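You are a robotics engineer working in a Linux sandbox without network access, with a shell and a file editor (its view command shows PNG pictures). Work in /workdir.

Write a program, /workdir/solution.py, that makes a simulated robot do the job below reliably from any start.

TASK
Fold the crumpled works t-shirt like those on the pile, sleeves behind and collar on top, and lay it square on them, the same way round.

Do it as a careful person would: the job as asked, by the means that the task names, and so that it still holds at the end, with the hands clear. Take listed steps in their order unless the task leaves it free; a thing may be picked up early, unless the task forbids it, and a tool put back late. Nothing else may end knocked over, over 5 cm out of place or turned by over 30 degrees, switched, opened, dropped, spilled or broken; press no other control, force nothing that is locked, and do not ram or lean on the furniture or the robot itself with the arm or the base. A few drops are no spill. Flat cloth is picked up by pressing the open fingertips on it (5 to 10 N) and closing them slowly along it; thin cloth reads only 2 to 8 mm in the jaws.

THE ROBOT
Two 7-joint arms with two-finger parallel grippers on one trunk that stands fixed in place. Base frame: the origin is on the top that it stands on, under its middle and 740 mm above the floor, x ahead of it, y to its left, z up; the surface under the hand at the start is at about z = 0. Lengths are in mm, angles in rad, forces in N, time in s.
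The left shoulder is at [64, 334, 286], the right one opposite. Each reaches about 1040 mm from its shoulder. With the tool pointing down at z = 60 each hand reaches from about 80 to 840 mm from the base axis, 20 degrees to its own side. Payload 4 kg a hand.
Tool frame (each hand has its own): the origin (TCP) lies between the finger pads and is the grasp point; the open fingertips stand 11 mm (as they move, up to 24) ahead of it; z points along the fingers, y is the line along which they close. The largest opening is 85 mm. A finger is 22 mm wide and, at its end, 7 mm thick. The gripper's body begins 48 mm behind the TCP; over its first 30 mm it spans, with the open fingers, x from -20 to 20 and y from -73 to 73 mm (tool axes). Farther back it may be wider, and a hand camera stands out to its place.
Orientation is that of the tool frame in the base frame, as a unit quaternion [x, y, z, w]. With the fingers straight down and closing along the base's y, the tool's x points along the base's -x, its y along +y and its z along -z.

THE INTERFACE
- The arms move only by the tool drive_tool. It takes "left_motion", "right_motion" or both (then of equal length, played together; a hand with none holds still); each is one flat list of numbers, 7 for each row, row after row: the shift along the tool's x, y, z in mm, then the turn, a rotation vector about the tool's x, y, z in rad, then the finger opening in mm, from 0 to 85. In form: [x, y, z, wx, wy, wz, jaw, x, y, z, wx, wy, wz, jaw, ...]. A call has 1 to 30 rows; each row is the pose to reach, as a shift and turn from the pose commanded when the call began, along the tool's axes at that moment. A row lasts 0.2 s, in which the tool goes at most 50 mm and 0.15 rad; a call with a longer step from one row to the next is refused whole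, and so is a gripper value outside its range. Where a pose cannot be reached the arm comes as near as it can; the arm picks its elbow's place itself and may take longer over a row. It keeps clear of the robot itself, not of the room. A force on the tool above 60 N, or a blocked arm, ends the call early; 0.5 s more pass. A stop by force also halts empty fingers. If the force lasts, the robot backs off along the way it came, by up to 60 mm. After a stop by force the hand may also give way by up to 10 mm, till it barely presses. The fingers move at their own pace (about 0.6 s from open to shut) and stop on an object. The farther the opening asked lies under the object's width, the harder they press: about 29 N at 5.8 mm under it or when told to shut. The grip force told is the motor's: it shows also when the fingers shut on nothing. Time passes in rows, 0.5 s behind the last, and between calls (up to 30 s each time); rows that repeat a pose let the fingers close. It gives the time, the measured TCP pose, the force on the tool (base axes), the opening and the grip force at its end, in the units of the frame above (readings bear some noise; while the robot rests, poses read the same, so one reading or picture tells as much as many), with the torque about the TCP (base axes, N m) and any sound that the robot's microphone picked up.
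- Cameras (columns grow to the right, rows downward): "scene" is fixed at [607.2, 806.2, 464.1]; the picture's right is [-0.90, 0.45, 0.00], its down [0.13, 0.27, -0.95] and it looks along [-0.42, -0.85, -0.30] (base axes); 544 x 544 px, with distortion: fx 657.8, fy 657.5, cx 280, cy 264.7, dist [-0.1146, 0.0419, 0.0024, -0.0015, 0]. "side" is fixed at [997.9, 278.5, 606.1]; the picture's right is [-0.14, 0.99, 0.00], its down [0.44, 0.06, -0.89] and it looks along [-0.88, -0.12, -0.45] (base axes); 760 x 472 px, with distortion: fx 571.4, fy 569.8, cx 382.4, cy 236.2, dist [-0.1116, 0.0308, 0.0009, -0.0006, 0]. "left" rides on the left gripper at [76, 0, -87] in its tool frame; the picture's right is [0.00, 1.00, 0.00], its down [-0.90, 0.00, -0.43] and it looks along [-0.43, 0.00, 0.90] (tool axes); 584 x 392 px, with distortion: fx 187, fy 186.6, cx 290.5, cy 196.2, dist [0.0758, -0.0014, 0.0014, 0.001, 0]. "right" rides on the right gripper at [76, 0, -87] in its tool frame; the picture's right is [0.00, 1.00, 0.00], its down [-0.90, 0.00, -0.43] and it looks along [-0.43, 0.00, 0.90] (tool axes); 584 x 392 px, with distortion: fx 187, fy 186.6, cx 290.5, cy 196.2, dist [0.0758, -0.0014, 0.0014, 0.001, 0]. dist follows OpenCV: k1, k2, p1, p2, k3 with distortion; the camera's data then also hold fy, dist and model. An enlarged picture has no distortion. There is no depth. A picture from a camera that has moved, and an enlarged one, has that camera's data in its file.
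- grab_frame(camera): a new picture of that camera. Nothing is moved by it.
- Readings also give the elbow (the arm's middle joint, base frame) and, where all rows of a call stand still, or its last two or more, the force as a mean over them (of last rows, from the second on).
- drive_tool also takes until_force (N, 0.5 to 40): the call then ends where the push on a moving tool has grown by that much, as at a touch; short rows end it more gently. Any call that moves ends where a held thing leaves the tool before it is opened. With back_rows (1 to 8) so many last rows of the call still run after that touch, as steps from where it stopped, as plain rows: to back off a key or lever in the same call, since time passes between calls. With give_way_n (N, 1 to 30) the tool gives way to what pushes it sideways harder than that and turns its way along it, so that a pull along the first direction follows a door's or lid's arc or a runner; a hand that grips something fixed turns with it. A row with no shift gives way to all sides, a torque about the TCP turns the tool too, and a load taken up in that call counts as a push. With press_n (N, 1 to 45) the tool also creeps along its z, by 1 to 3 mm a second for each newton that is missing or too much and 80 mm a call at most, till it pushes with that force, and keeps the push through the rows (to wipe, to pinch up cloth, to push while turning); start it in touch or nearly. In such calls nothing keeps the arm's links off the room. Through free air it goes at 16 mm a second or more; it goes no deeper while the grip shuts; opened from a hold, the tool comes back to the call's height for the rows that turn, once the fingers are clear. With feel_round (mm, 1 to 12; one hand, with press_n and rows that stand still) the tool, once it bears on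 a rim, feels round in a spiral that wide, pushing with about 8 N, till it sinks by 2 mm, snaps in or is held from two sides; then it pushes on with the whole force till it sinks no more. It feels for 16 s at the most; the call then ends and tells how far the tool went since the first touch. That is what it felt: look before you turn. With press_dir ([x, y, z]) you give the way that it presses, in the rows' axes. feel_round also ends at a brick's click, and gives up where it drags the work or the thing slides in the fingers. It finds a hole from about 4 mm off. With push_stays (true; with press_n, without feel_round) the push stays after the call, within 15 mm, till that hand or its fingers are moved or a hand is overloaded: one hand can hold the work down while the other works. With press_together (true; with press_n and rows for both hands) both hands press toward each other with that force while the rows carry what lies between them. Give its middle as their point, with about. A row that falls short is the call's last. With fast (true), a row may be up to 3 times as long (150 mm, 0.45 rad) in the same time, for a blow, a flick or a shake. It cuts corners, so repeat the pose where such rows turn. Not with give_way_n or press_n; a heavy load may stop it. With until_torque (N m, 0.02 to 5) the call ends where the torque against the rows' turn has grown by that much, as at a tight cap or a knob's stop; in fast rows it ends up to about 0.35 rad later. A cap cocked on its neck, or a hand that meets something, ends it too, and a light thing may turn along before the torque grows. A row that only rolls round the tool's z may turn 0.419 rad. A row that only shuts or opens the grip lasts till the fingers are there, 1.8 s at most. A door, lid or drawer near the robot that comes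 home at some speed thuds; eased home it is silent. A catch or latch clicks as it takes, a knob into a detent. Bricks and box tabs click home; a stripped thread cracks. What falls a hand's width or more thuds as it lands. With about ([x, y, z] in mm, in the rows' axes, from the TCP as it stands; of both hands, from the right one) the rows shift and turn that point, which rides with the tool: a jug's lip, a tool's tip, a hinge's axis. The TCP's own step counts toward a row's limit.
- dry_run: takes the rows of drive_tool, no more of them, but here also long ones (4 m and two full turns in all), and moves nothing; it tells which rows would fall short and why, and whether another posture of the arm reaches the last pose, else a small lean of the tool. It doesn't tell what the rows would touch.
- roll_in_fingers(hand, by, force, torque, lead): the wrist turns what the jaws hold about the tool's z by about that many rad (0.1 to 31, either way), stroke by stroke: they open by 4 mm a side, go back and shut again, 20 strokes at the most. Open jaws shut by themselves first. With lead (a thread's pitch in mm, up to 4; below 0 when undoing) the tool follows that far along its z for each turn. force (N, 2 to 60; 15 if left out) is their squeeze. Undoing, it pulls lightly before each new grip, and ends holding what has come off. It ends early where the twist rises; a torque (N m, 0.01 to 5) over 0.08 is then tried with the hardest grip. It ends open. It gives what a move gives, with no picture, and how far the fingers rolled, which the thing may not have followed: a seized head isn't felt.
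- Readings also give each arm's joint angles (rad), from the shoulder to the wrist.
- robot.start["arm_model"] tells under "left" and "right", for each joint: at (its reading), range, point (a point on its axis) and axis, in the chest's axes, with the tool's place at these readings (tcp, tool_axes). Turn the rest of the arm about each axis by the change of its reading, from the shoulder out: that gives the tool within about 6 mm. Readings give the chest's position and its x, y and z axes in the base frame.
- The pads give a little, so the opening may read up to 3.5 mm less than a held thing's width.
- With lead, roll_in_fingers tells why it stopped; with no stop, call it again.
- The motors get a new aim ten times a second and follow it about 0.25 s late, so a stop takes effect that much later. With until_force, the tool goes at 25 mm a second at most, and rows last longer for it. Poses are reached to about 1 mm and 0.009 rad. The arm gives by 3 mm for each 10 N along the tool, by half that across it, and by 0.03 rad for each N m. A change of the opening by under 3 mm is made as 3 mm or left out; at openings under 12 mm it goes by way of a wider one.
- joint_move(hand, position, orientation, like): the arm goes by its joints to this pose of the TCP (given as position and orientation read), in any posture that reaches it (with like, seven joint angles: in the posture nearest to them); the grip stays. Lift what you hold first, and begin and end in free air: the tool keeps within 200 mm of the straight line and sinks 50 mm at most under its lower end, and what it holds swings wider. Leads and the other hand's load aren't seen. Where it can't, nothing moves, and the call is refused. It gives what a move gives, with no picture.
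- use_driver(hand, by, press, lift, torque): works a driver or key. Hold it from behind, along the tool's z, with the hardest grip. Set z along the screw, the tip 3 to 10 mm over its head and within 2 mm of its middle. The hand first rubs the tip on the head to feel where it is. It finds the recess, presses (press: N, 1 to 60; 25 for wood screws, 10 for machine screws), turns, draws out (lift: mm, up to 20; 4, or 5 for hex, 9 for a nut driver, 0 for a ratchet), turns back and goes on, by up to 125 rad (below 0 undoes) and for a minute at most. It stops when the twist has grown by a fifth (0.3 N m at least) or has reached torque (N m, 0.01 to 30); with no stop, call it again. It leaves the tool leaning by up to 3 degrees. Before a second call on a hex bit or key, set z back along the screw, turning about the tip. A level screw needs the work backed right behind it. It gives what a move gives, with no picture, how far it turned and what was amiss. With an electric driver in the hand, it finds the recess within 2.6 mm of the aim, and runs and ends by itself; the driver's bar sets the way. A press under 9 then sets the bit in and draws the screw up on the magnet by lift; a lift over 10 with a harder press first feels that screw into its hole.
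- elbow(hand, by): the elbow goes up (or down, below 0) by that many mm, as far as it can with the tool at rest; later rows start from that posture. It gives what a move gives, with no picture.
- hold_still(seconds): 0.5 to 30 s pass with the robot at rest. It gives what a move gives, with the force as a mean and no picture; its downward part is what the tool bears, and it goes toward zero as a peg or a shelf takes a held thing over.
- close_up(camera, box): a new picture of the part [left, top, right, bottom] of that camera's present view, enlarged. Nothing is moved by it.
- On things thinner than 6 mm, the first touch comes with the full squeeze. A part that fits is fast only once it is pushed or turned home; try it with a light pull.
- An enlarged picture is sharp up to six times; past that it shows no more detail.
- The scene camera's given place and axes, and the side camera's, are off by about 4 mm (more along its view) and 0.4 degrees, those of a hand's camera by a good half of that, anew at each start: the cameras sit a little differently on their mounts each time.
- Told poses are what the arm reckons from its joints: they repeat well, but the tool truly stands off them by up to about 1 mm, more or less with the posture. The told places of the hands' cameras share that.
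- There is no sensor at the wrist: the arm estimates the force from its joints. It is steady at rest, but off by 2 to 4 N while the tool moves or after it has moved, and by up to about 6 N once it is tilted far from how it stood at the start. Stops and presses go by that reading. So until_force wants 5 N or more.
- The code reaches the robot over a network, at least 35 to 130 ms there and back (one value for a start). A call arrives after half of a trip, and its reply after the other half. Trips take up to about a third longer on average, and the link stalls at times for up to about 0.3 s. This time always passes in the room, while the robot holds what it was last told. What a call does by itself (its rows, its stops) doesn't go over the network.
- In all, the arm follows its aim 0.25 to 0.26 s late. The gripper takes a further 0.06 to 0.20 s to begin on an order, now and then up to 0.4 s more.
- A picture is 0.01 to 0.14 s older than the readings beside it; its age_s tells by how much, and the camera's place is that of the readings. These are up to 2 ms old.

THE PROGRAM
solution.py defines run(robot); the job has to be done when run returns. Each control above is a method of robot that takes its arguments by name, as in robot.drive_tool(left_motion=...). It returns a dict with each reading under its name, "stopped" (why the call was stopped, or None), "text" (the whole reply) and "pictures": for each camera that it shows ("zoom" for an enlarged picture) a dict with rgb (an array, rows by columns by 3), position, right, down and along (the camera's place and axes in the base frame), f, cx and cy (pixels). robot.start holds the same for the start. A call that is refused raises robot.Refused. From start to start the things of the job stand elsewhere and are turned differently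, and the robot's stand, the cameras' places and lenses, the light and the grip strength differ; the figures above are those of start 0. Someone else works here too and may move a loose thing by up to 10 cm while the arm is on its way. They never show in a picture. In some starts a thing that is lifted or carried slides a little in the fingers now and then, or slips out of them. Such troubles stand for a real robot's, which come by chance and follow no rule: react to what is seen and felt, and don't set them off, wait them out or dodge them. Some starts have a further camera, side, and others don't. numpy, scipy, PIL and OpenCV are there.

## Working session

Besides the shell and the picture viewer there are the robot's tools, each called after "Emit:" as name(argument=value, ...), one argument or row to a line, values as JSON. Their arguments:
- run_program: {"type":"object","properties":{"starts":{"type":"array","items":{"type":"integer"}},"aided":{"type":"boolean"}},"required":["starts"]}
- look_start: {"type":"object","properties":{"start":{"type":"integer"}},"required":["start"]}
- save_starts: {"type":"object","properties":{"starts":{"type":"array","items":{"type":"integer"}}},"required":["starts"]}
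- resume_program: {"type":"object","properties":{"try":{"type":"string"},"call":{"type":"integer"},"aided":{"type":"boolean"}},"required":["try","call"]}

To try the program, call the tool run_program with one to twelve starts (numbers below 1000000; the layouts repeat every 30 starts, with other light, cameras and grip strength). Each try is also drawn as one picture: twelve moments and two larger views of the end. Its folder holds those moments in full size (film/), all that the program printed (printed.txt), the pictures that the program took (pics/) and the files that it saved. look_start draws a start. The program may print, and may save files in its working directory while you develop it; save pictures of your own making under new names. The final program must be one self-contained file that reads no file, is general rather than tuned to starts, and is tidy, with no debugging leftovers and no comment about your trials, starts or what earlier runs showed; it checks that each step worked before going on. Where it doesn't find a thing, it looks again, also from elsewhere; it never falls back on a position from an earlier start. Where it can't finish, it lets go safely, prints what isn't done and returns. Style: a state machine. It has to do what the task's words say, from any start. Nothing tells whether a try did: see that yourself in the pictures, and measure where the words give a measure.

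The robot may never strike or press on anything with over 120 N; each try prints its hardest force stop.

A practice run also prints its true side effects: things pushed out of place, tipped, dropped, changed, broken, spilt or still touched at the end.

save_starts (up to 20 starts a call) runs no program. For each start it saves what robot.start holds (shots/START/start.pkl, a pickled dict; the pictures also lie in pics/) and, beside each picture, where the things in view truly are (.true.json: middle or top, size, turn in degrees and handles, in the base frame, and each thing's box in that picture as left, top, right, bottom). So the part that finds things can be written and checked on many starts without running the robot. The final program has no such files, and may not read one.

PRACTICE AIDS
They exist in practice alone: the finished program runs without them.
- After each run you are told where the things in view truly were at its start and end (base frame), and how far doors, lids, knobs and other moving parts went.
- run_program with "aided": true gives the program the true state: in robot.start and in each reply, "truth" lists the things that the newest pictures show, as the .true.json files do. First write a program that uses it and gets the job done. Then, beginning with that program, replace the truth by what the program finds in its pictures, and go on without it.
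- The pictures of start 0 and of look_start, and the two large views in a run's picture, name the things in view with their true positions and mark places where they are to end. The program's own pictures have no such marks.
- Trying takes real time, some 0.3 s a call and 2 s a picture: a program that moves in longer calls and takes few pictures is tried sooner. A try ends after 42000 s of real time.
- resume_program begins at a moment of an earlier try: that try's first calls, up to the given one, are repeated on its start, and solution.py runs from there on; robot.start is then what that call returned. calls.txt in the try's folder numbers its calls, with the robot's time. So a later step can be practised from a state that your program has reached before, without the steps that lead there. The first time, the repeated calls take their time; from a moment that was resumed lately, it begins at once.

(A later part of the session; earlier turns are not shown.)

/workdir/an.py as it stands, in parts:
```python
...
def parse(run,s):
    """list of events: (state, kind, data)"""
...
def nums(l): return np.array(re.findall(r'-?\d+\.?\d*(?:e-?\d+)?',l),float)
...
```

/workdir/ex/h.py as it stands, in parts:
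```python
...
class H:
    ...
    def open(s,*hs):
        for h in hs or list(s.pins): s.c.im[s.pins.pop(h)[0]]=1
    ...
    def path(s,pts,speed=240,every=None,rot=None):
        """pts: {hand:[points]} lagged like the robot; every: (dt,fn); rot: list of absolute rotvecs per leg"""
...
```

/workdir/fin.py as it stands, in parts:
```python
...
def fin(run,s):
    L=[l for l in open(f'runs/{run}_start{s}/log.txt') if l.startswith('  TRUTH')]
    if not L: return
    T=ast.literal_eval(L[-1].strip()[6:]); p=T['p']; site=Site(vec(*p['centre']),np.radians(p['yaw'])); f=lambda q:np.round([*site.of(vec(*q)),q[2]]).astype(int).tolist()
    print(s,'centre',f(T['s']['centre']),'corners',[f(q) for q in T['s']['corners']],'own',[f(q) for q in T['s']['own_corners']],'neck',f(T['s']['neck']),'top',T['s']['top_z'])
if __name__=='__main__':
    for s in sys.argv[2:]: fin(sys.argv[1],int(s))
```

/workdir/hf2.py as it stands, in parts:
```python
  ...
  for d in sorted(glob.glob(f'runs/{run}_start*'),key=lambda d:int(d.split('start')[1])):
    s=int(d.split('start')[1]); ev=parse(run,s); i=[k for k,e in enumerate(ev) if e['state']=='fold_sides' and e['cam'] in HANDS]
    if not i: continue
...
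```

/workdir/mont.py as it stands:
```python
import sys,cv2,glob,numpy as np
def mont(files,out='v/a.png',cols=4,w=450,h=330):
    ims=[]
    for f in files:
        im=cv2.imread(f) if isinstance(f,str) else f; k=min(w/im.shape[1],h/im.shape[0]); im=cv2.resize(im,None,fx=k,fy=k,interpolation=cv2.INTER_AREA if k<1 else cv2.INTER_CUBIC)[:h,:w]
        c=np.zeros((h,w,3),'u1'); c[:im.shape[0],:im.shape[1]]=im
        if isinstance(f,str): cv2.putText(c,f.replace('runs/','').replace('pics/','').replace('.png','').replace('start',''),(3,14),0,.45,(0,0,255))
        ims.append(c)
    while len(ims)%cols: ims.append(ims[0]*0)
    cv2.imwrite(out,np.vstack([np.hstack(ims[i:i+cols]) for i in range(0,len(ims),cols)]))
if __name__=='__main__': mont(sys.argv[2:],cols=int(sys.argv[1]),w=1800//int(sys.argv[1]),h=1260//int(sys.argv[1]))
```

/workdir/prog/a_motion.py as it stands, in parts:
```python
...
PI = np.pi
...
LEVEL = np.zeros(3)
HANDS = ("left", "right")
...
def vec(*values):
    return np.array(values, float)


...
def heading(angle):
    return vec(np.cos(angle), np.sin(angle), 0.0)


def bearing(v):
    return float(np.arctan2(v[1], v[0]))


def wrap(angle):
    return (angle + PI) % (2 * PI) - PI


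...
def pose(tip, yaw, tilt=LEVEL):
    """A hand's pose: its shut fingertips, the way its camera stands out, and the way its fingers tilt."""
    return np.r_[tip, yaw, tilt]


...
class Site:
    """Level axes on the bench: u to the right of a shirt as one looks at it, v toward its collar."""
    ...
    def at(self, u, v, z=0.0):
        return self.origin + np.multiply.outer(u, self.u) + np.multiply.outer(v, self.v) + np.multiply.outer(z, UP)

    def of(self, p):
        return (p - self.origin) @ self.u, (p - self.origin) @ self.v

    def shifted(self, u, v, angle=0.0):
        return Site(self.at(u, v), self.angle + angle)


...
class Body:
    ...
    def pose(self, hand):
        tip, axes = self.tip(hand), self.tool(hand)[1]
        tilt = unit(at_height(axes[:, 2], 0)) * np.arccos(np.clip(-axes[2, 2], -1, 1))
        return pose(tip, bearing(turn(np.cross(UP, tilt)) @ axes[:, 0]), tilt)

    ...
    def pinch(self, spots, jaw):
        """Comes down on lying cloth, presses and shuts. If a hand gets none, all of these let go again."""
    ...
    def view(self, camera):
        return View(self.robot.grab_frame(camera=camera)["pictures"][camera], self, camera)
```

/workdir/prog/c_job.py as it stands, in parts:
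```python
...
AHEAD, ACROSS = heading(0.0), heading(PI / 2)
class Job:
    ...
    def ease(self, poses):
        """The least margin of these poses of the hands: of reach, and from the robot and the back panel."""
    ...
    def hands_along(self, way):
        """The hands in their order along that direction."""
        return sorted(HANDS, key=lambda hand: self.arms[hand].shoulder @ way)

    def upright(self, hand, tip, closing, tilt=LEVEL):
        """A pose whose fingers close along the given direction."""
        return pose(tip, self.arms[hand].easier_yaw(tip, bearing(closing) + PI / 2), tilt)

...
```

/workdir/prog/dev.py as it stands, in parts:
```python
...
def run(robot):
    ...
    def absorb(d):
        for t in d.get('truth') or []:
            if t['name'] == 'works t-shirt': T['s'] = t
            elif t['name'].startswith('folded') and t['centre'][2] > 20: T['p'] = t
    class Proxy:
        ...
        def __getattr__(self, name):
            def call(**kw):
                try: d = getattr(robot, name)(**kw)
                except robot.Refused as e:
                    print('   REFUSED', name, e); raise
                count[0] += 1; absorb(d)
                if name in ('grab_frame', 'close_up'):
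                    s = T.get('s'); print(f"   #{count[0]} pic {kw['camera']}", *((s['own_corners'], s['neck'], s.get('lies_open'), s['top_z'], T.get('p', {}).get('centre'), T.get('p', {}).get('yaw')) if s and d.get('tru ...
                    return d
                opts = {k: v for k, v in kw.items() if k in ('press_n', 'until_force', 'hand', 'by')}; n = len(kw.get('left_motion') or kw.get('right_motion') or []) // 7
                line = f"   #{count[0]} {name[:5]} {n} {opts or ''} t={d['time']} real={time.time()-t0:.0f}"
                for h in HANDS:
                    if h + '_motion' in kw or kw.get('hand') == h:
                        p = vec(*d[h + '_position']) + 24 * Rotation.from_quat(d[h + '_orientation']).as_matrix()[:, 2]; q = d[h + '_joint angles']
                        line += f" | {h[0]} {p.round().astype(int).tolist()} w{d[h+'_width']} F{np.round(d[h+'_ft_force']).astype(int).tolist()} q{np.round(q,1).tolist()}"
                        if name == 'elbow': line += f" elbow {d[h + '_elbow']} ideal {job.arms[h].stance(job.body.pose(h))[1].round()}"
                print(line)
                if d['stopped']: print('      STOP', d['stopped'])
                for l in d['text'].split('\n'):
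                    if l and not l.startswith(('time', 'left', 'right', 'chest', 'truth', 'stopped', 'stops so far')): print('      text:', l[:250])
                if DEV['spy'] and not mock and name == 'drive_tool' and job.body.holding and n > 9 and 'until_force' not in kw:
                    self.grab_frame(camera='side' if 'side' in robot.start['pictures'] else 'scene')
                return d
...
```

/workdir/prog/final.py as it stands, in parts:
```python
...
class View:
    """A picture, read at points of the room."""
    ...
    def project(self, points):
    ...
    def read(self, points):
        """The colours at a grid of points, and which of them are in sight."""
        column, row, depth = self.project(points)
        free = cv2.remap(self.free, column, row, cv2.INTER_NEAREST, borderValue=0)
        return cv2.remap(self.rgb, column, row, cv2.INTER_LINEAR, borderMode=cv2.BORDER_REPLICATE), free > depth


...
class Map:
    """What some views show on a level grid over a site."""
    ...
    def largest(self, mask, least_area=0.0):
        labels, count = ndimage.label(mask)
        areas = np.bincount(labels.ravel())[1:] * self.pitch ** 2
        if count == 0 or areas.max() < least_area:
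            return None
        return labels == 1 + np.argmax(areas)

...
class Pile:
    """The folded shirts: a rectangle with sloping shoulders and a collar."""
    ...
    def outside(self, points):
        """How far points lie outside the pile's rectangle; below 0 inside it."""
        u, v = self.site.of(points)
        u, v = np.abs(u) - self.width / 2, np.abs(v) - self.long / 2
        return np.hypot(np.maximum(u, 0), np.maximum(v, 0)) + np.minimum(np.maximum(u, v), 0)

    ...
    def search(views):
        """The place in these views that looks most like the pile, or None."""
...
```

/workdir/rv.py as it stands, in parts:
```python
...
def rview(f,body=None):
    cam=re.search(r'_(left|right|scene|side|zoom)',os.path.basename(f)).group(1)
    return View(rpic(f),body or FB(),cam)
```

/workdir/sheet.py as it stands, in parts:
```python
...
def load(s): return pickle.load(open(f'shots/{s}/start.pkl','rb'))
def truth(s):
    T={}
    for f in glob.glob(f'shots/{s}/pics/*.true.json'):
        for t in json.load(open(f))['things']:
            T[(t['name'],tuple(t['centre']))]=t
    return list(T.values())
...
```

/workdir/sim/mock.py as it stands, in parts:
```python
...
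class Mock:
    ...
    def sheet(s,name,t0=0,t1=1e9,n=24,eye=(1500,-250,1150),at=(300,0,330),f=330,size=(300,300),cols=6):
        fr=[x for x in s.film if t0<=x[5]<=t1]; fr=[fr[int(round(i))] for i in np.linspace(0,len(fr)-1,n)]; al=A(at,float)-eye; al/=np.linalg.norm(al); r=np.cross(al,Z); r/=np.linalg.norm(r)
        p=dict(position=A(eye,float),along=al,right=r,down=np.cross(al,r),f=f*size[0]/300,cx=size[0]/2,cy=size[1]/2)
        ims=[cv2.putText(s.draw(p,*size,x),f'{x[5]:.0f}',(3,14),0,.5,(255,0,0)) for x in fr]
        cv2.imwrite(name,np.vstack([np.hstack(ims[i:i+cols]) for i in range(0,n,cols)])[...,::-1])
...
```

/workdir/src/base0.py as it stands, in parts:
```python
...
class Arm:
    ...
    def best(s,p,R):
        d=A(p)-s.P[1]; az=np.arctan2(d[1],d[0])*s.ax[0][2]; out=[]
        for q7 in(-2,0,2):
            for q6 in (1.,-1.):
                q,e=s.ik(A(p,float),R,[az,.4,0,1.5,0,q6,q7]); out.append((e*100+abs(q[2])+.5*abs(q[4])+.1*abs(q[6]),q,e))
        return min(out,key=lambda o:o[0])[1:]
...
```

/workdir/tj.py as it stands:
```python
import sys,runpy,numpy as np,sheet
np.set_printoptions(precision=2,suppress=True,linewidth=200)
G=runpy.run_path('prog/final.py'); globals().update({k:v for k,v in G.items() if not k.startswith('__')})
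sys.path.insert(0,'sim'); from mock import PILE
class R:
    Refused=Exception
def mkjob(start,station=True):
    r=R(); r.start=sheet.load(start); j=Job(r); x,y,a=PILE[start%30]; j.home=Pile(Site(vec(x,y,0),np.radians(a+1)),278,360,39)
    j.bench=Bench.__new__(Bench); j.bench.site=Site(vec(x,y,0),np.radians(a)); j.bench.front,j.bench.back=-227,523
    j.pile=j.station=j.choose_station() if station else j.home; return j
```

View /workdir/v/a.png

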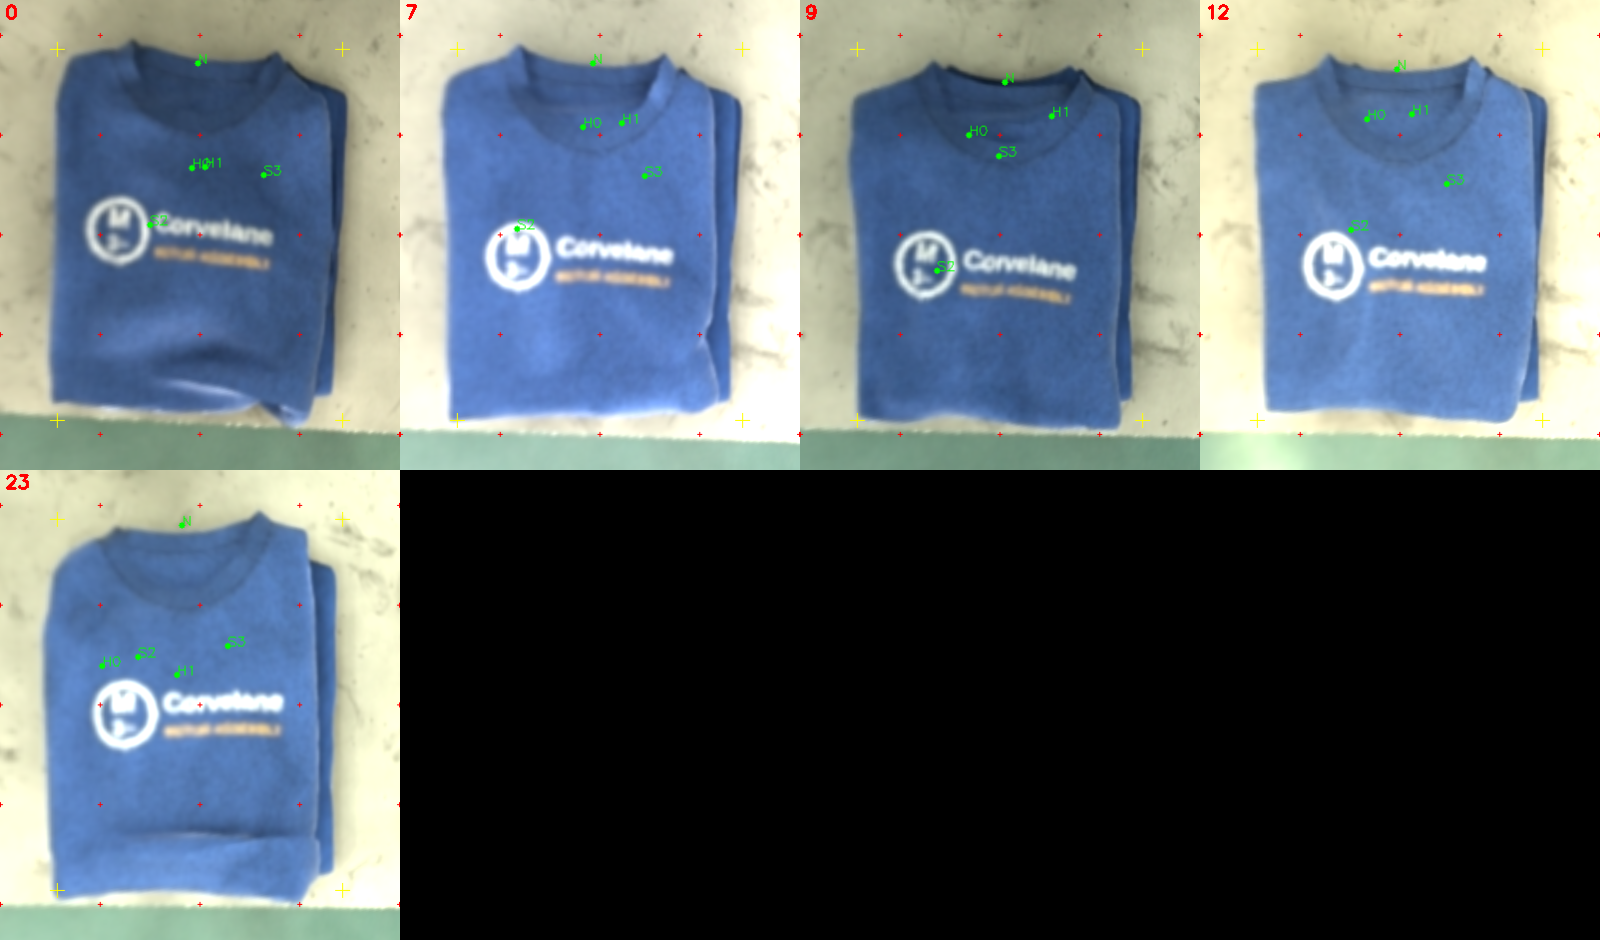

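```bash
cd /workdir; cp -r prog prog_013; cat > t3.py <<'E'
from tj import *
import time
def parts(j,pile,lay_v,fu,fv):
    s=j; site=pile.site; H=s.hands_along(site.u); out={}
    def two(f,hands=H): return s.ease({h:f(h,sd) for sd,h in zip((-1,1),hands)})
    lay=site.shifted(0,lay_v)
    out['lay0']=two(lambda h,sd:s.upright(h,lay.at(sd*345,-10,575),site.v))
    out['lay1']=two(lambda h,sd:s.upright(h,lay.at(sd*345,330,204),site.v,0.5*site.v))
    out['lay2']=max(two(lambda h,sd:s.upright(h,lay.at(sd*w,450,75),site.v,0.8*site.v)) for w in (345,295,245))
    out['M']=two(lambda h,sd:s.upright(h,lay.at(sd*200,290),site.v))
    f=site.shifted(fu,fv)
    for d,t in ((360,0),(430,.3),(430,.6)): out[f'h{d}_{t}']=two(lambda h,sd:s.upright(h,f.at(sd*210,d,410),site.v,t*site.v))
    out['hend']=two(lambda h,sd:s.upright(h,f.at(sd*210,0,20),site.v))
    cam=bearing(site.v*np.sign(site.v@AHEAD)); best=None
    for hands in (HANDS,HANDS[::-1]):
        o={'N':s.ease({h:pose(f.at(-140,a),cam) for h,a in zip(hands,(22,240))})}
        for i,(u,z,t) in enumerate([(-90,545,0),(168,280,.6),(0,118,.6),(-132,26,.6)]): o[f's{i}']=s.ease({h:pose(site.at(u,a-179,39+z),cam,t*site.u) for h,a in zip(hands,(22,240))})
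        if best is None or min(o.values())>min(best.values()): best=o; out['near']=900+HANDS.index(hands[0])
    out.update(best); return out
def show(o): return ' '.join(f'{k}={v:.0f}' for k,v in o.items())
if __name__=='__main__':
  j=mkjob(7,False)
  for du in (-100,-50,-25,0,25,50,75,100): print(du,show(parts(j,Pile(j.home.site.shifted(du,0),278,360,39),-171,-115,-190)))
  for s,cs in ((14,[(-350,260,-265,-280,-205),(-350,260,-265,-320,-205),(-400,260,-250,-230,-205),(-450,260,-230,-180,-205),(-300,260,-265,-320,-205)]),(16,[(-100,190,-171,-115,-190),(-50,190,-171,-115,-190),(-100,250,-220,-115,-190),(0,150,-171,-115,-190),(-150,250,-220,-115,-190)])):
    j=mkjob(s,False)
    for du,dv,l,fu,fv in cs: print(s,du,dv,l,fu,fv,show(parts(j,Pile(j.home.site.shifted(du,dv),278,360,39),l,fu,fv)))
E
python3 t3.py; python3 -c "
import sys; sys.path.insert(0,'sim'); from mock import PILE; print(PILE)"
```

```text
-100 lay0=100 lay1=100 lay2=47 M=81 h360_0=69 h430_0.3=32 h430_0.6=50 hend=100 near=901 N=72 s0=85 s1=76 s2=74 s3=72
-50 lay0=100 lay1=93 lay2=7 M=74 h360_0=48 h430_0.3=16 h430_0.6=26 hend=100 near=901 N=73 s0=100 s1=80 s2=74 s3=70
-25 lay0=100 lay1=82 lay2=26 M=72 h360_0=40 h430_0.3=6 h430_0.6=11 hend=100 near=901 N=74 s0=100 s1=84 s2=74 s3=70
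0 lay0=100 lay1=73 lay2=48 M=69 h360_0=35 h430_0.3=-1 h430_0.6=-2 hend=100 near=901 N=74 s0=100 s1=89 s2=74 s3=70
25 lay0=100 lay1=65 lay2=70 M=66 h360_0=31 h430_0.3=-8 h430_0.6=-15 hend=100 near=901 N=74 s0=100 s1=95 s2=74 s3=71
50 lay0=100 lay1=58 lay2=78 M=62 h360_0=26 h430_0.3=-17 h430_0.6=-28 hend=100 near=901 N=74 s0=100 s1=100 s2=74 s3=73
75 lay0=100 lay1=53 lay2=70 M=63 h360_0=23 h430_0.3=-22 h430_0.6=-33 hend=100 near=901 N=74 s0=100 s1=-147 s2=74 s3=74
100 lay0=100 lay1=49 lay2=66 M=66 h360_0=18 h430_0.3=-27 h430_0.6=-40 hend=100 near=901 N=74 s0=100 s1=-397 s2=75 s3=74
14 -350 260 -265 -280 -205 lay0=100 lay1=100 lay2=43 M=100 h360_0=19 h430_0.3=2 h430_0.6=6 hend=100 near=901 N=74 s0=59 s1=63 s2=74 s3=74
14 -350 260 -265 -320 -205 lay0=100 lay1=100 lay2=43 M=100 h360_0=21 h430_0.3=2 h430_0.6=7 hend=100 near=901 N=64 s0=59 s1=63 s2=74 s3=74
14 -400 260 -250 -230 -205 lay0=-49 lay1=100 lay2=28 M=100 h360_0=19 h430_0.3=2 h430_0.6=6 hend=100 near=901 N=74 s0=88 s1=67 s2=74 s3=74
14 -450 260 -230 -180 -205 lay0=-256 lay1=100 lay2=9 M=100 h360_0=19 h430_0.3=2 h430_0.6=6 hend=100 near=901 N=74 s0=80 s1=72 s2=74 s3=74
14 -300 260 -265 -320 -205 lay0=100 lay1=100 lay2=42 M=100 h360_0=19 h430_0.3=2 h430_0.6=6 hend=100 near=900 N=72 s0=52 s1=4 s2=68 s3=74
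16 -100 190 -171 -115 -190 lay0=100 lay1=100 lay2=14 M=100 h360_0=69 h430_0.3=27 h430_0.6=48 hend=63 near=901 N=35 s0=37 s1=77 s2=69 s3=53
16 -50 190 -171 -115 -190 lay0=100 lay1=100 lay2=13 M=100 h360_0=69 h430_0.3=26 h430_0.6=47 hend=44 near=901 N=46 s0=100 s1=82 s2=73 s3=55
16 -100 250 -220 -115 -190 lay0=100 lay1=100 lay2=3 M=100 h360_0=9 h430_0.3=-7 h430_0.6=-6 hend=85 near=901 N=64 s0=100 s1=76 s2=74 s3=71
16 0 150 -171 -115 -190 lay0=100 lay1=100 lay2=52 M=100 h360_0=100 h430_0.3=65 h430_0.6=86 hend=7 near=901 N=53 s0=100 s1=94 s2=73 s3=58
16 -150 250 -220 -115 -190 lay0=100 lay1=100 lay2=4 M=100 h360_0=10 h430_0.3=-6 h430_0.6=-5 hend=40 near=901 N=66 s0=100 s1=74 s2=74 s3=74
{0: (600, 426, 45), 1: (671, 497, 45), 2: (565, 391, 45), 7: (530, 356, 45), 9: (565, 320, 45), 10: (127, -576, -90), 14: (177, -626, -90), 16: (426, -459, -45), 20: (-356, 530, 135), 23: (459, 285, 45), 26: (494, 249, 45), 29: (123, 626, 90), 3: (600, 426, 45), 17: (600, 426, 45), 4: (671, 497, 45), 5: (671, 497, 45), 6: (671, 497, 45), 19: (671, 497, 45), 22: (671, 497, 45), 21: (565, 391, 45), 8: (530, 356, 45), 11: (530, 356, 45), 12: (530, 356, 45), 13: (530, 356, 45), 15: (530, 356, 45), 18: (530, 356, 45), 24: (530, 356, 45), 27: (530, 356, 45), 25: (177, -626, -90), 28: (177, -626, -90)}
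```

```bash
cd /workdir; python3 - <<'E'
from tj import *
from mont import mont
import cv2,json,glob
ims=[]
for s in (10,14,25,28,40,44,16,46):
    st=sheet.load(s); p=st['pictures']['scene']; im=p['rgb'][...,::-1].copy(); j=mkjob(s,False); v=View(p,j.body,'scene')
    for x,c in ((300,(0,255,255)),(450,(0,0,255))):
        P=np.array([[x,-345,570],[x,345,570],[x,225,500],[x,225,70],[x,-225,70],[x,-225,500]],float); cc,rr,_=v.project(P); cv2.polylines(im,[np.c_[cc,rr].astype('i4')],True,c,1)
    cv2.putText(im,f"{s} {np.round(p['position']).astype(int)} {'side' in st['pictures']}",(3,20),0,.6,(0,0,255),2); ims.append(im)
mont(ims,cols=4,w=460,h=400)
for s in list(range(30)):
    x,y,a=PILE[s]; site=Site(vec(x,y,0),np.radians(a))
    T=[t for f in glob.glob(f'shots/{s}/pics/*.true.json') for t in (lambda d:d if isinstance(d,list) else d.get('things',d.get('truth',[])))(json.load(open(f))) if t['name']=='works t-shirt']
    if T: print(s,np.round(site.of(vec(0,0,0))).astype(int),np.round(site.of(vec(*T[0]['centre']))).astype(int),end=' | ')
E
```

```text
0 [-725  123] [-398   19] | 1 [-826  123] [-441    6] | 2 [-676  123] [-421   20] | 3 [-725  123] [-402    3] | 4 [-826  123] [-394  -54] | 5 [-826  123] [-430   20] | 6 [-826  123] [-424   30] | 7 [-626  123] [-465   15] | 8 [-626  123] [-462    9] | 9 [-626  173] [-515   11] | 10 [-576 -127] [-441   26] | 11 [-626  123] [-436   40] | 12 [-626  123] [-488    7] | 13 [-626  123] [-467    4] | 14 [-626 -177] [-439   17] | 15 [-626  123] [-484    8] | 16 [-626   23] [-397   36] | 17 [-725  123] [-420   17] | 18 [-626  123] [-506  -40] | 19 [-826  123] [-457  -53] | 20 [-626  123] [-625  -55] | 21 [-676  123] [-426   28] | 22 [-826  123] [-423  -38] | 23 [-526  123] [-421  -64] | 24 [-626  123] [-444   31] | 25 [-626 -177]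 [-493   25] | 26 [-525  173] [-411    9] | 27 [-626  123] [-410   47] | 28 [-626 -177] [-491   -3] | 29 [-626  123] [-501  -21] | 
```

View /workdir/v/a.png

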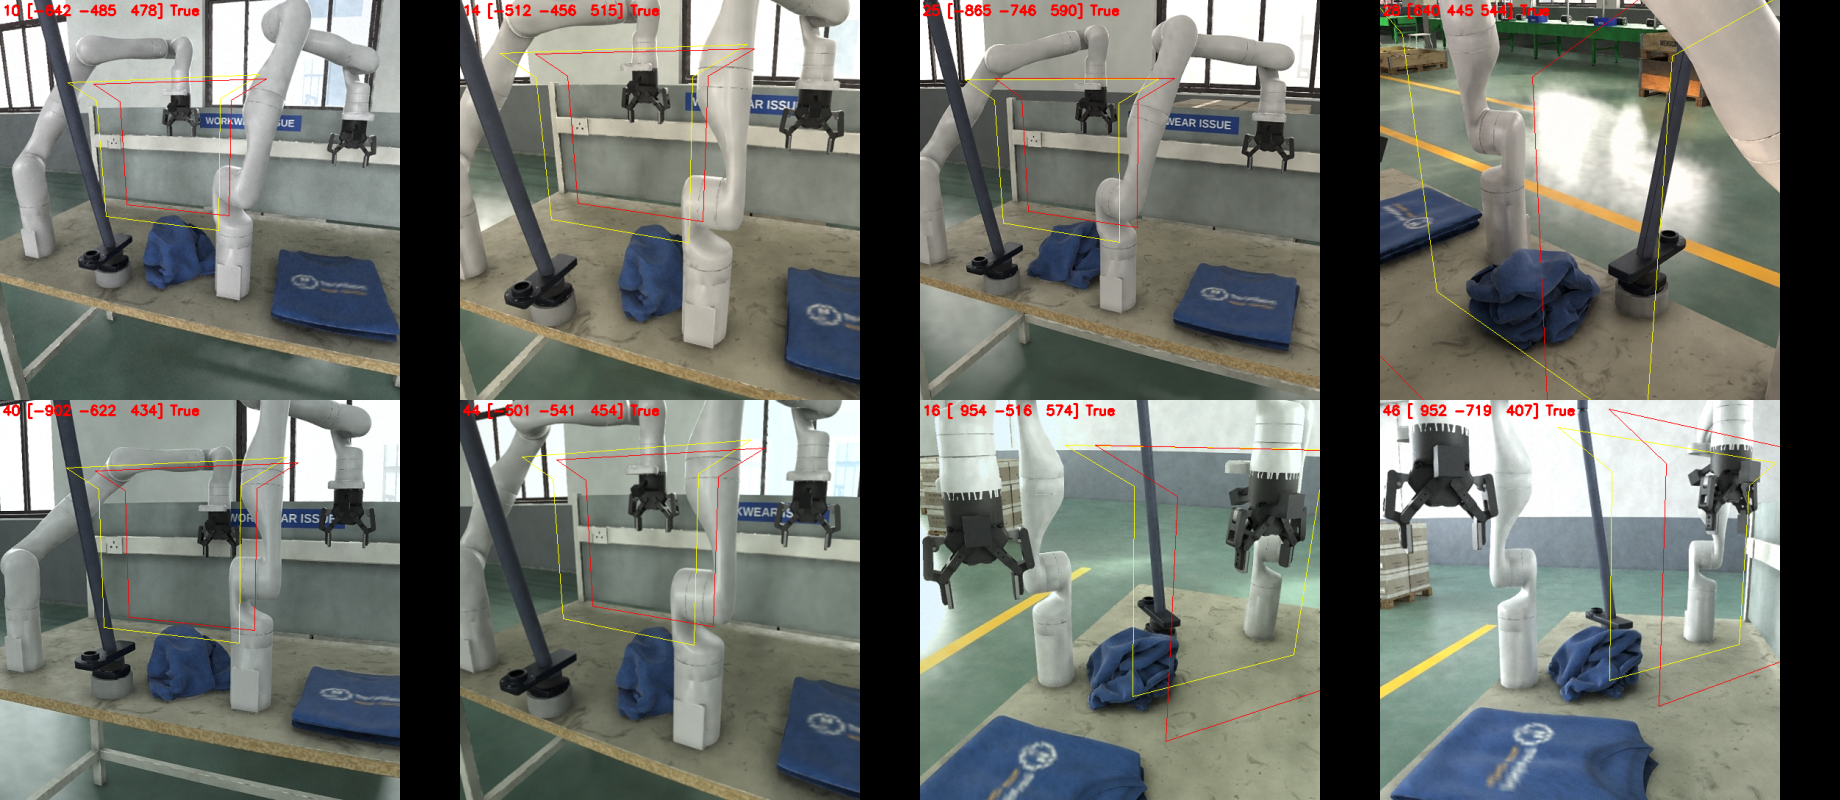

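```bash
cd /workdir; python3 - <<'E'
from tj import *
from mont import mont
import cv2,json,glob
ims=[]
for s in (10,14,25,28,40,44,16,46,26,23,9,18):
    st=sheet.load(s); j=mkjob(s,False); site=j.home.site
    T=[t for f in glob.glob(f'shots/{s}/pics/*.true.json') for t in (lambda d:d if isinstance(d,list) else d.get('things',d.get('truth',[])))(json.load(open(f))) if t['name']=='works t-shirt'][0]
    vs=[View(st['pictures'][h],j.body,h) for h in HANDS]
    ch=Map(vs,Site(LEVEL,-PI/2),(-300,500),(-100,600),2.,20.)
    im=np.clip(ch.rgb*1.4,0,255).astype('u1')[::-1,:,::-1].copy(); P=lambda p:(int((300-p[1])/2),int((600-p[0])/2))
    for nm,p in zip(['H0','H1','S2','S3'],T['own_corners']): cv2.circle(im,P(p),2,(0,255,0),-1); cv2.putText(im,nm,P(p),0,.4,(0,255,0))
    for p,r in (((0,0),45),((64,334),48),((64,-334),48)): cv2.circle(im,P(p),r//2,(0,0,255),2)
    c=vec(*T['centre']); cv2.arrowedLine(im,P(c),P(c+150*heading(site.angle-.5)),(0,255,255))
    cv2.putText(im,f"{s}",(3,20),0,.6,(0,0,255),2); ims.append(im); print(s,T['centre'],T['own_corners'][3],round(np.degrees(wrap(bearing(vec(*T['own_corners'][3])-c)-site.angle))))
mont(ims,cols=4,w=402,h=352)
E
```

```text
10 [153.0, -135.0, 45.0] [102.0, -251.0, 1.0] -25
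14 [194.0, -187.0, 45.0] [139.0, -300.0, 1.0] -27
25 [202.0, -133.0, 45.0] [82.0, -173.0, 1.0] -73
28 [174.0, -135.0, 45.0] [99.0, -237.0, 1.0] -37
40 [153.0, -135.0, 45.0] [102.0, -251.0, 1.0] -25
44 [194.0, -187.0, 45.0] [139.0, -300.0, 1.0] -27
16 [171.0, -153.0, 45.0] [180.0, -278.0, 1.0] -42
46 [171.0, -153.0, 45.0] [180.0, -278.0, 1.0] -42
26 [197.0, -35.0, 45.0] [316.0, 8.0, 1.0] -26
23 [207.0, -58.0, 45.0] [333.0, -70.0, 1.0] -51
9 [193.0, -37.0, 45.0] [306.0, -94.0, 1.0] -73
18 [201.0, -30.0, 45.0] [326.0, -52.0, 1.0] -56
```

View /workdir/v/a.png

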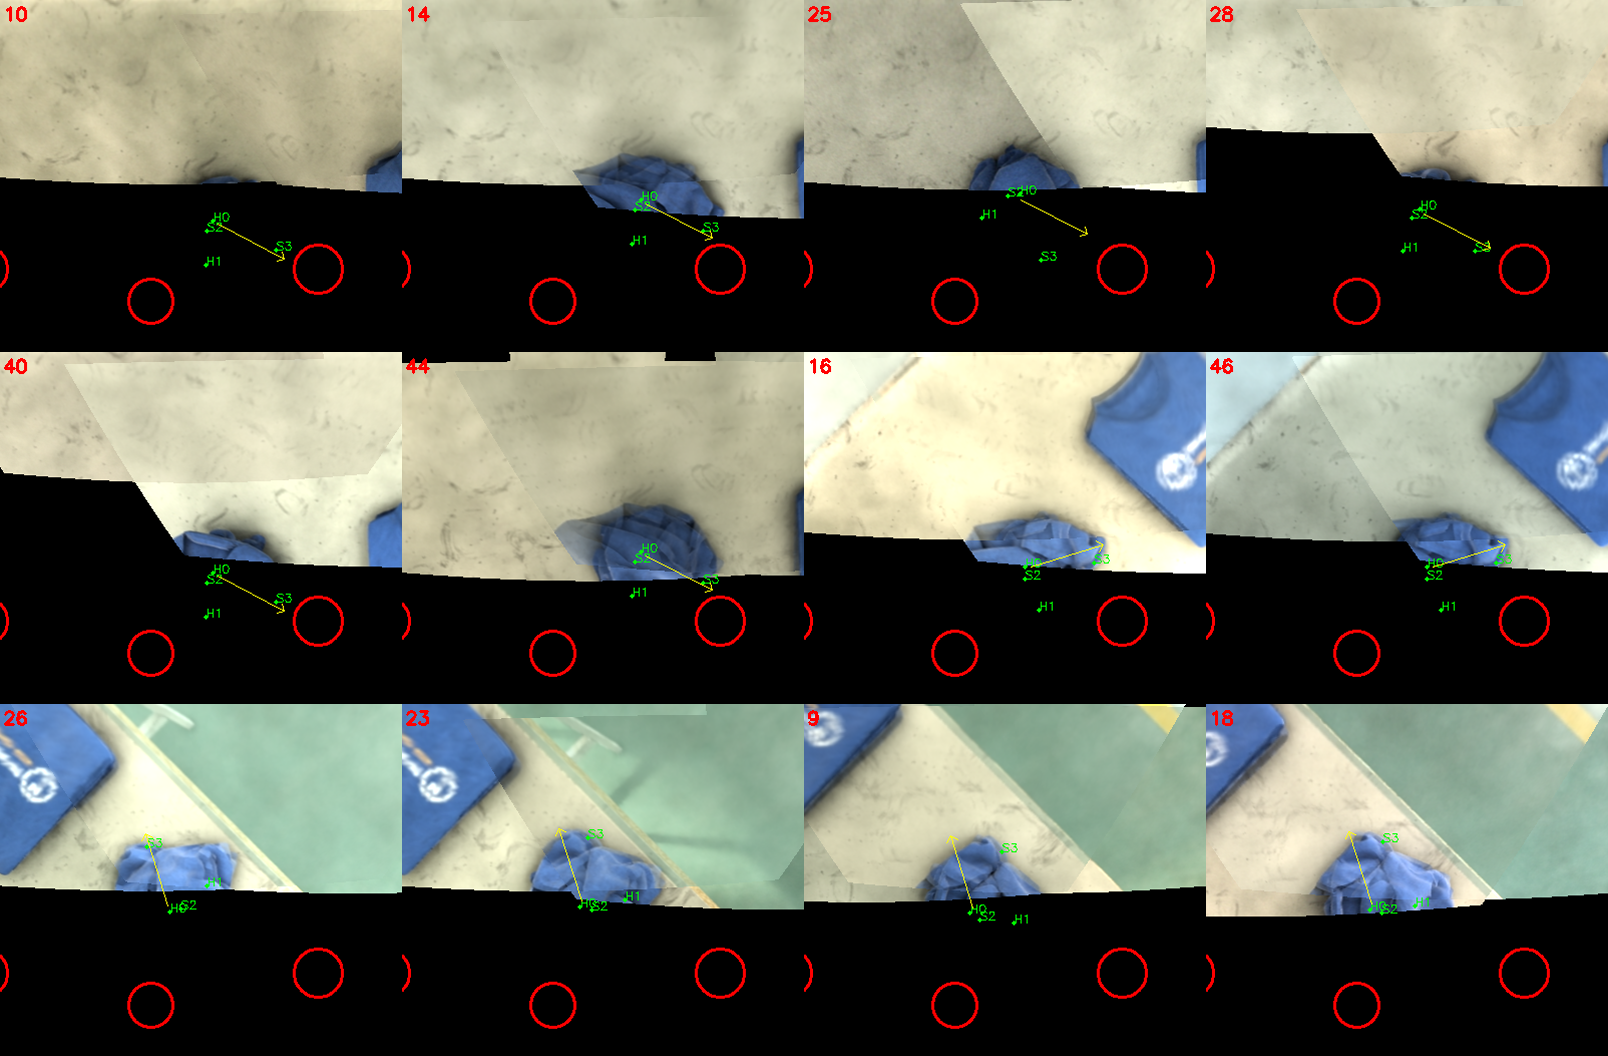

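```bash
cd /workdir; cat > lo1.py <<'E'
import sys; from an import *
def match(pattern,view,site,height,reach=50):
    best=(0,None)
    for angle in np.arange(-0.24,0.25,0.02):
        turned=site.shifted(0,0,angle)
        ch=Map([view],turned,(-110-reach,110+reach),(-80-reach,50+reach),height=height)
        sc=cv2.matchTemplate(ch.rgb[...,0],pattern,cv2.TM_CCOEFF_NORMED)
        if sc.max()>best[0]:
            r,c=np.unravel_index(sc.argmax(),sc.shape); best=(sc.max(),turned.shifted(2*c-reach,2*r-reach))
    return best
ims=[]
for run,s in [('011',x) for x in (7,9,12)]+[('013',x) for x in (30,31,32,37,38,41,42)]+[('011',0),('011',23)]+[('013',x) for x in (33,34,39,56)]:
    ev=parse(run,s); txt=open(f'runs/{run}_start{s}/log.txt').read()
    def pile_at(state):
        m=re.search('== '+state+r'.*pile=Pile\(\[(.*?)\],(.*?),(\d+)x(\d+),(\d+)',txt); return Pile(Site(vec(*nums(m.group(1)),0),np.radians(float(m.group(2)))),*map(float,m.groups()[2:]))
    p0=pile_at('pick_up'); e=[e for e in ev if e['state']=='survey' and e['cam'] in HANDS][-1]
    pat=Map([rview(e['f'])],p0.site,(-110,110),(-80,50),height=p0.top).rgb[...,0]
    p=pile_at('inspect'); e=[e for e in ev if e['state']=='fold_sides' and e['cam'] in HANDS][0]; v=rview(e['f'])
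    sc,st=match(pat,v,p.site.shifted(-115,-20),p.surface,60)
    N=nums([l for l in txt.split('\n') if l.startswith('  pinch({')][-1]); nu,nv=p.site.of(N[:3]); lu,lv=p.site.of(st.origin); tn=p.site.of(e['tr']['neck'])
    line=f"{run} {s:2d} half sc{sc:.2f} u-pinch {lu-nu:.0f} u-neck {lu-tn[0]:.0f} v-fold {lv-nv+22:.0f} neck-v {tn[1]-lv:.0f} ang {np.degrees(st.angle-p.site.angle):.0f}"
    e=[e for e in ev if e['state']=='inspect' and e['cam'] in HANDS][0]; v=rview(e['f'])
    sc,st=match(pat,v,p.site,p.top+28); lu,lv=p.site.of(st.origin)
    ch=Map([v],p.site,(-220,220),(-260,260),height=p.top+18); m=ch.largest(ndimage.binary_opening(ch.cloth,iterations=2)); out=p.outside(ch.points)[m].max()
    g=np.log(ch.rgb[...,2]+8); bp=cv2.GaussianBlur(g,(0,0),1.2)-cv2.GaussianBlur(g,(0,0),6)
    u,w=st.of(ch.points); reg=(abs(u)<108)&(w>-155)&(w<128)&~((w>-85)&(w<55))
    print(line,f"| final sc{sc:.2f} u{lu:.0f} v{lv:.0f} ang {np.degrees(st.angle-p.site.angle):.0f} out {out:.0f} ext {ch.u[m].min():.0f} {ch.u[m].max():.0f} {ch.v[m].min():.0f} {ch.v[m].max():.0f} crease {100*np.percentile(abs(bp[reg]),99):.1f} {100*np.percentile(-bp[reg],99):.1f}")
    im=np.clip(128+bp*700,0,255).astype('u1'); im=np.dstack([im,im,np.where(reg,im,im//2)])[::-1].copy(); cv2.putText(im,f'{run} {s}',(3,14),0,.5,(0,0,255)); ims.append(im)
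mont(ims,cols=6,w=310,h=366)
E
python3 lo1.py
```

```text
Traceback (most recent call last):
  File "/workdir/lo1.py", line 19, in <module>
    sc,st=match(pat,v,p.site.shifted(-115,-20),p.surface,60)
          ~~~~~^^^^^^^^^^^^^^^^^^^^^^^^^^^^^^^^^^^^^^^^^^^^^
  File "/workdir/lo1.py", line 7, in match
    sc=cv2.matchTemplate(ch.rgb[...,0],pattern,cv2.TM_CCOEFF_NORMED)
cv2.error: OpenCV(4.12.0) /io/opencv/modules/imgproc/src/templmatch.cpp:1168: error: (-215:Assertion failed) (depth == CV_8U || depth == CV_32F) && type == _templ.type() && _img.dims() <= 2 in function 'matchTemplate'
```

View /workdir/v/a.png

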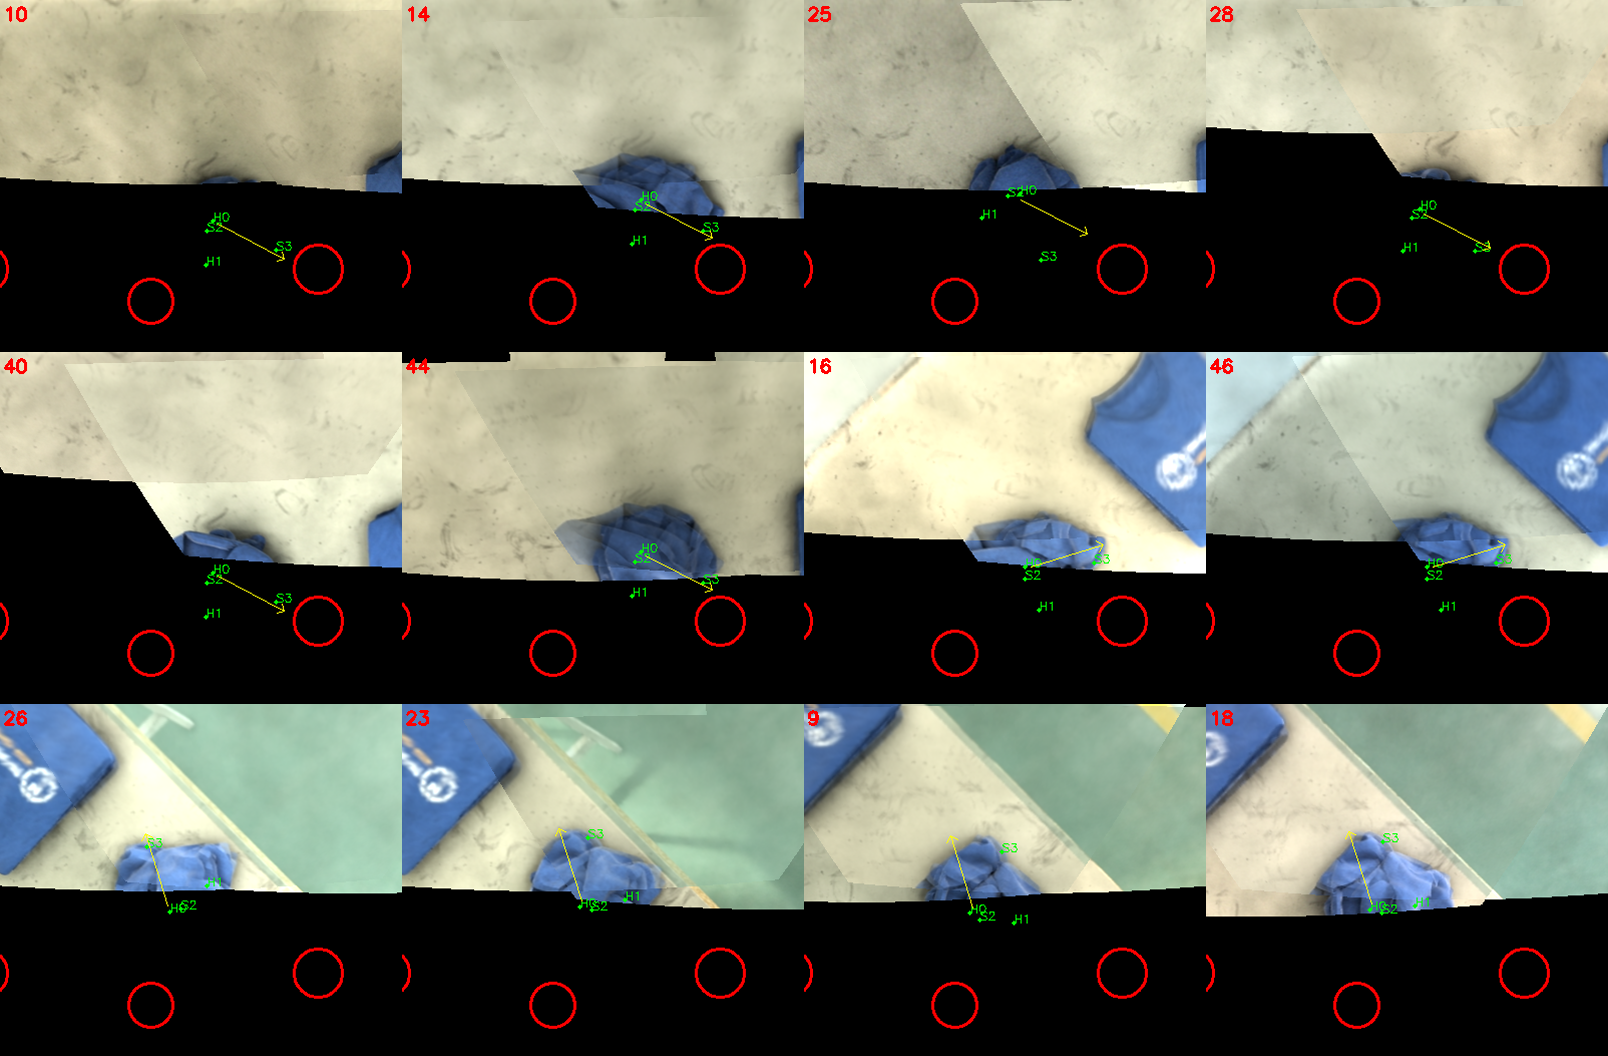

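```bash
cd /workdir; sed -i "s/cv2.matchTemplate(ch.rgb\[...,0\],pattern,/cv2.matchTemplate(ch.rgb[...,0].astype('f4'),pattern.astype('f4'),/" lo1.py; python3 lo1.py
```

```text
011  7 half sc0.81 u-pinch 139 u-neck 3 v-fold 181 neck-v 172 ang -2 | final sc0.92 u-18 v3 ang -2 out 16 ext -158 138 -186 186 crease 6.4 5.7
011  9 half sc0.80 u-pinch 127 u-neck -10 v-fold 175 neck-v 169 ang -6 | final sc0.90 u-11 v-7 ang -6 out 12 ext -150 138 -192 172 crease 7.3 6.9
011 12 half sc0.81 u-pinch 138 u-neck 8 v-fold 170 neck-v 176 ang -1 | final sc0.89 u-10 v-6 ang -2 out 8 ext -148 138 -186 176 crease 6.3 6.0
013 30 half sc0.83 u-pinch 139 u-neck 15 v-fold 171 neck-v 166 ang -2 | final sc0.90 u-17 v-11 ang -3 out 14 ext -154 134 -194 168 crease 6.6 5.8
013 31 half sc0.81 u-pinch 136 u-neck 25 v-fold 168 neck-v 165 ang 2 | final sc0.90 u-20 v-10 ang -0 out 27 ext -154 130 -206 160 crease 10.4 9.4
013 32 half sc0.86 u-pinch 134 u-neck 18 v-fold 170 neck-v 175 ang 2 | final sc0.95 u-20 v-6 ang -0 out 12 ext -150 138 -192 168 crease 6.4 5.8
013 37 half sc0.89 u-pinch 135 u-neck 18 v-fold 158 neck-v 170 ang 2 | final sc0.93 u-14 v-22 ang 1 out 28 ext -148 136 -208 166 crease 8.1 7.9
013 38 half sc0.77 u-pinch 137 u-neck -5 v-fold 164 neck-v 165 ang -3 | final sc0.94 u1 v-16 ang -3 out 11 ext -150 136 -186 166 crease 8.8 8.4
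013 41 half sc0.81 u-pinch 127 u-neck -4 v-fold 167 neck-v 169 ang -5 | final sc0.89 u-6 v-8 ang -3 out 8 ext -148 138 -188 168 crease 9.5 8.9
013 42 half sc0.86 u-pinch 131 u-neck 4 v-fold 154 neck-v 168 ang -2 | final sc0.92 u-8 v-23 ang -6 out 25 ext -140 134 -202 164 crease 8.7 7.9
011  0 half sc0.80 u-pinch 142 u-neck 21 v-fold 194 neck-v 161 ang -3 | final sc0.92 u-23 v19 ang -3 out 11 ext -152 136 -190 180 crease 13.1 13.1
011 23 half sc0.88 u-pinch 132 u-neck 19 v-fold 207 neck-v 166 ang 6 | final sc0.93 u-12 v22 ang 1 out 14 ext -154 134 -192 192 crease 14.4 14.4
013 33 half sc0.78 u-pinch 127 u-neck -6 v-fold 209 neck-v 172 ang -5 | final sc0.88 u-16 v33 ang -3 out 14 ext -152 140 -178 194 crease 19.7 19.7
013 34 half sc0.89 u-pinch 135 u-neck 21 v-fold 188 neck-v 169 ang 2 | final sc0.96 u-14 v6 ang -0 out 32 ext -150 138 -212 178 crease 22.4 20.3
013 39 half sc0.81 u-pinch 128 u-neck -15 v-fold 172 neck-v 162 ang -5 | final sc0.93 u-11 v-7 ang -7 out 33 ext -152 138 -214 168 crease 27.3 27.3
013 56 half sc0.85 u-pinch 132 u-neck -7 v-fold 192 neck-v 176 ang -2 | final sc0.91 u-11 v7 ang -5 out 11 ext -148 134 -190 168 crease 24.6 20.7
```

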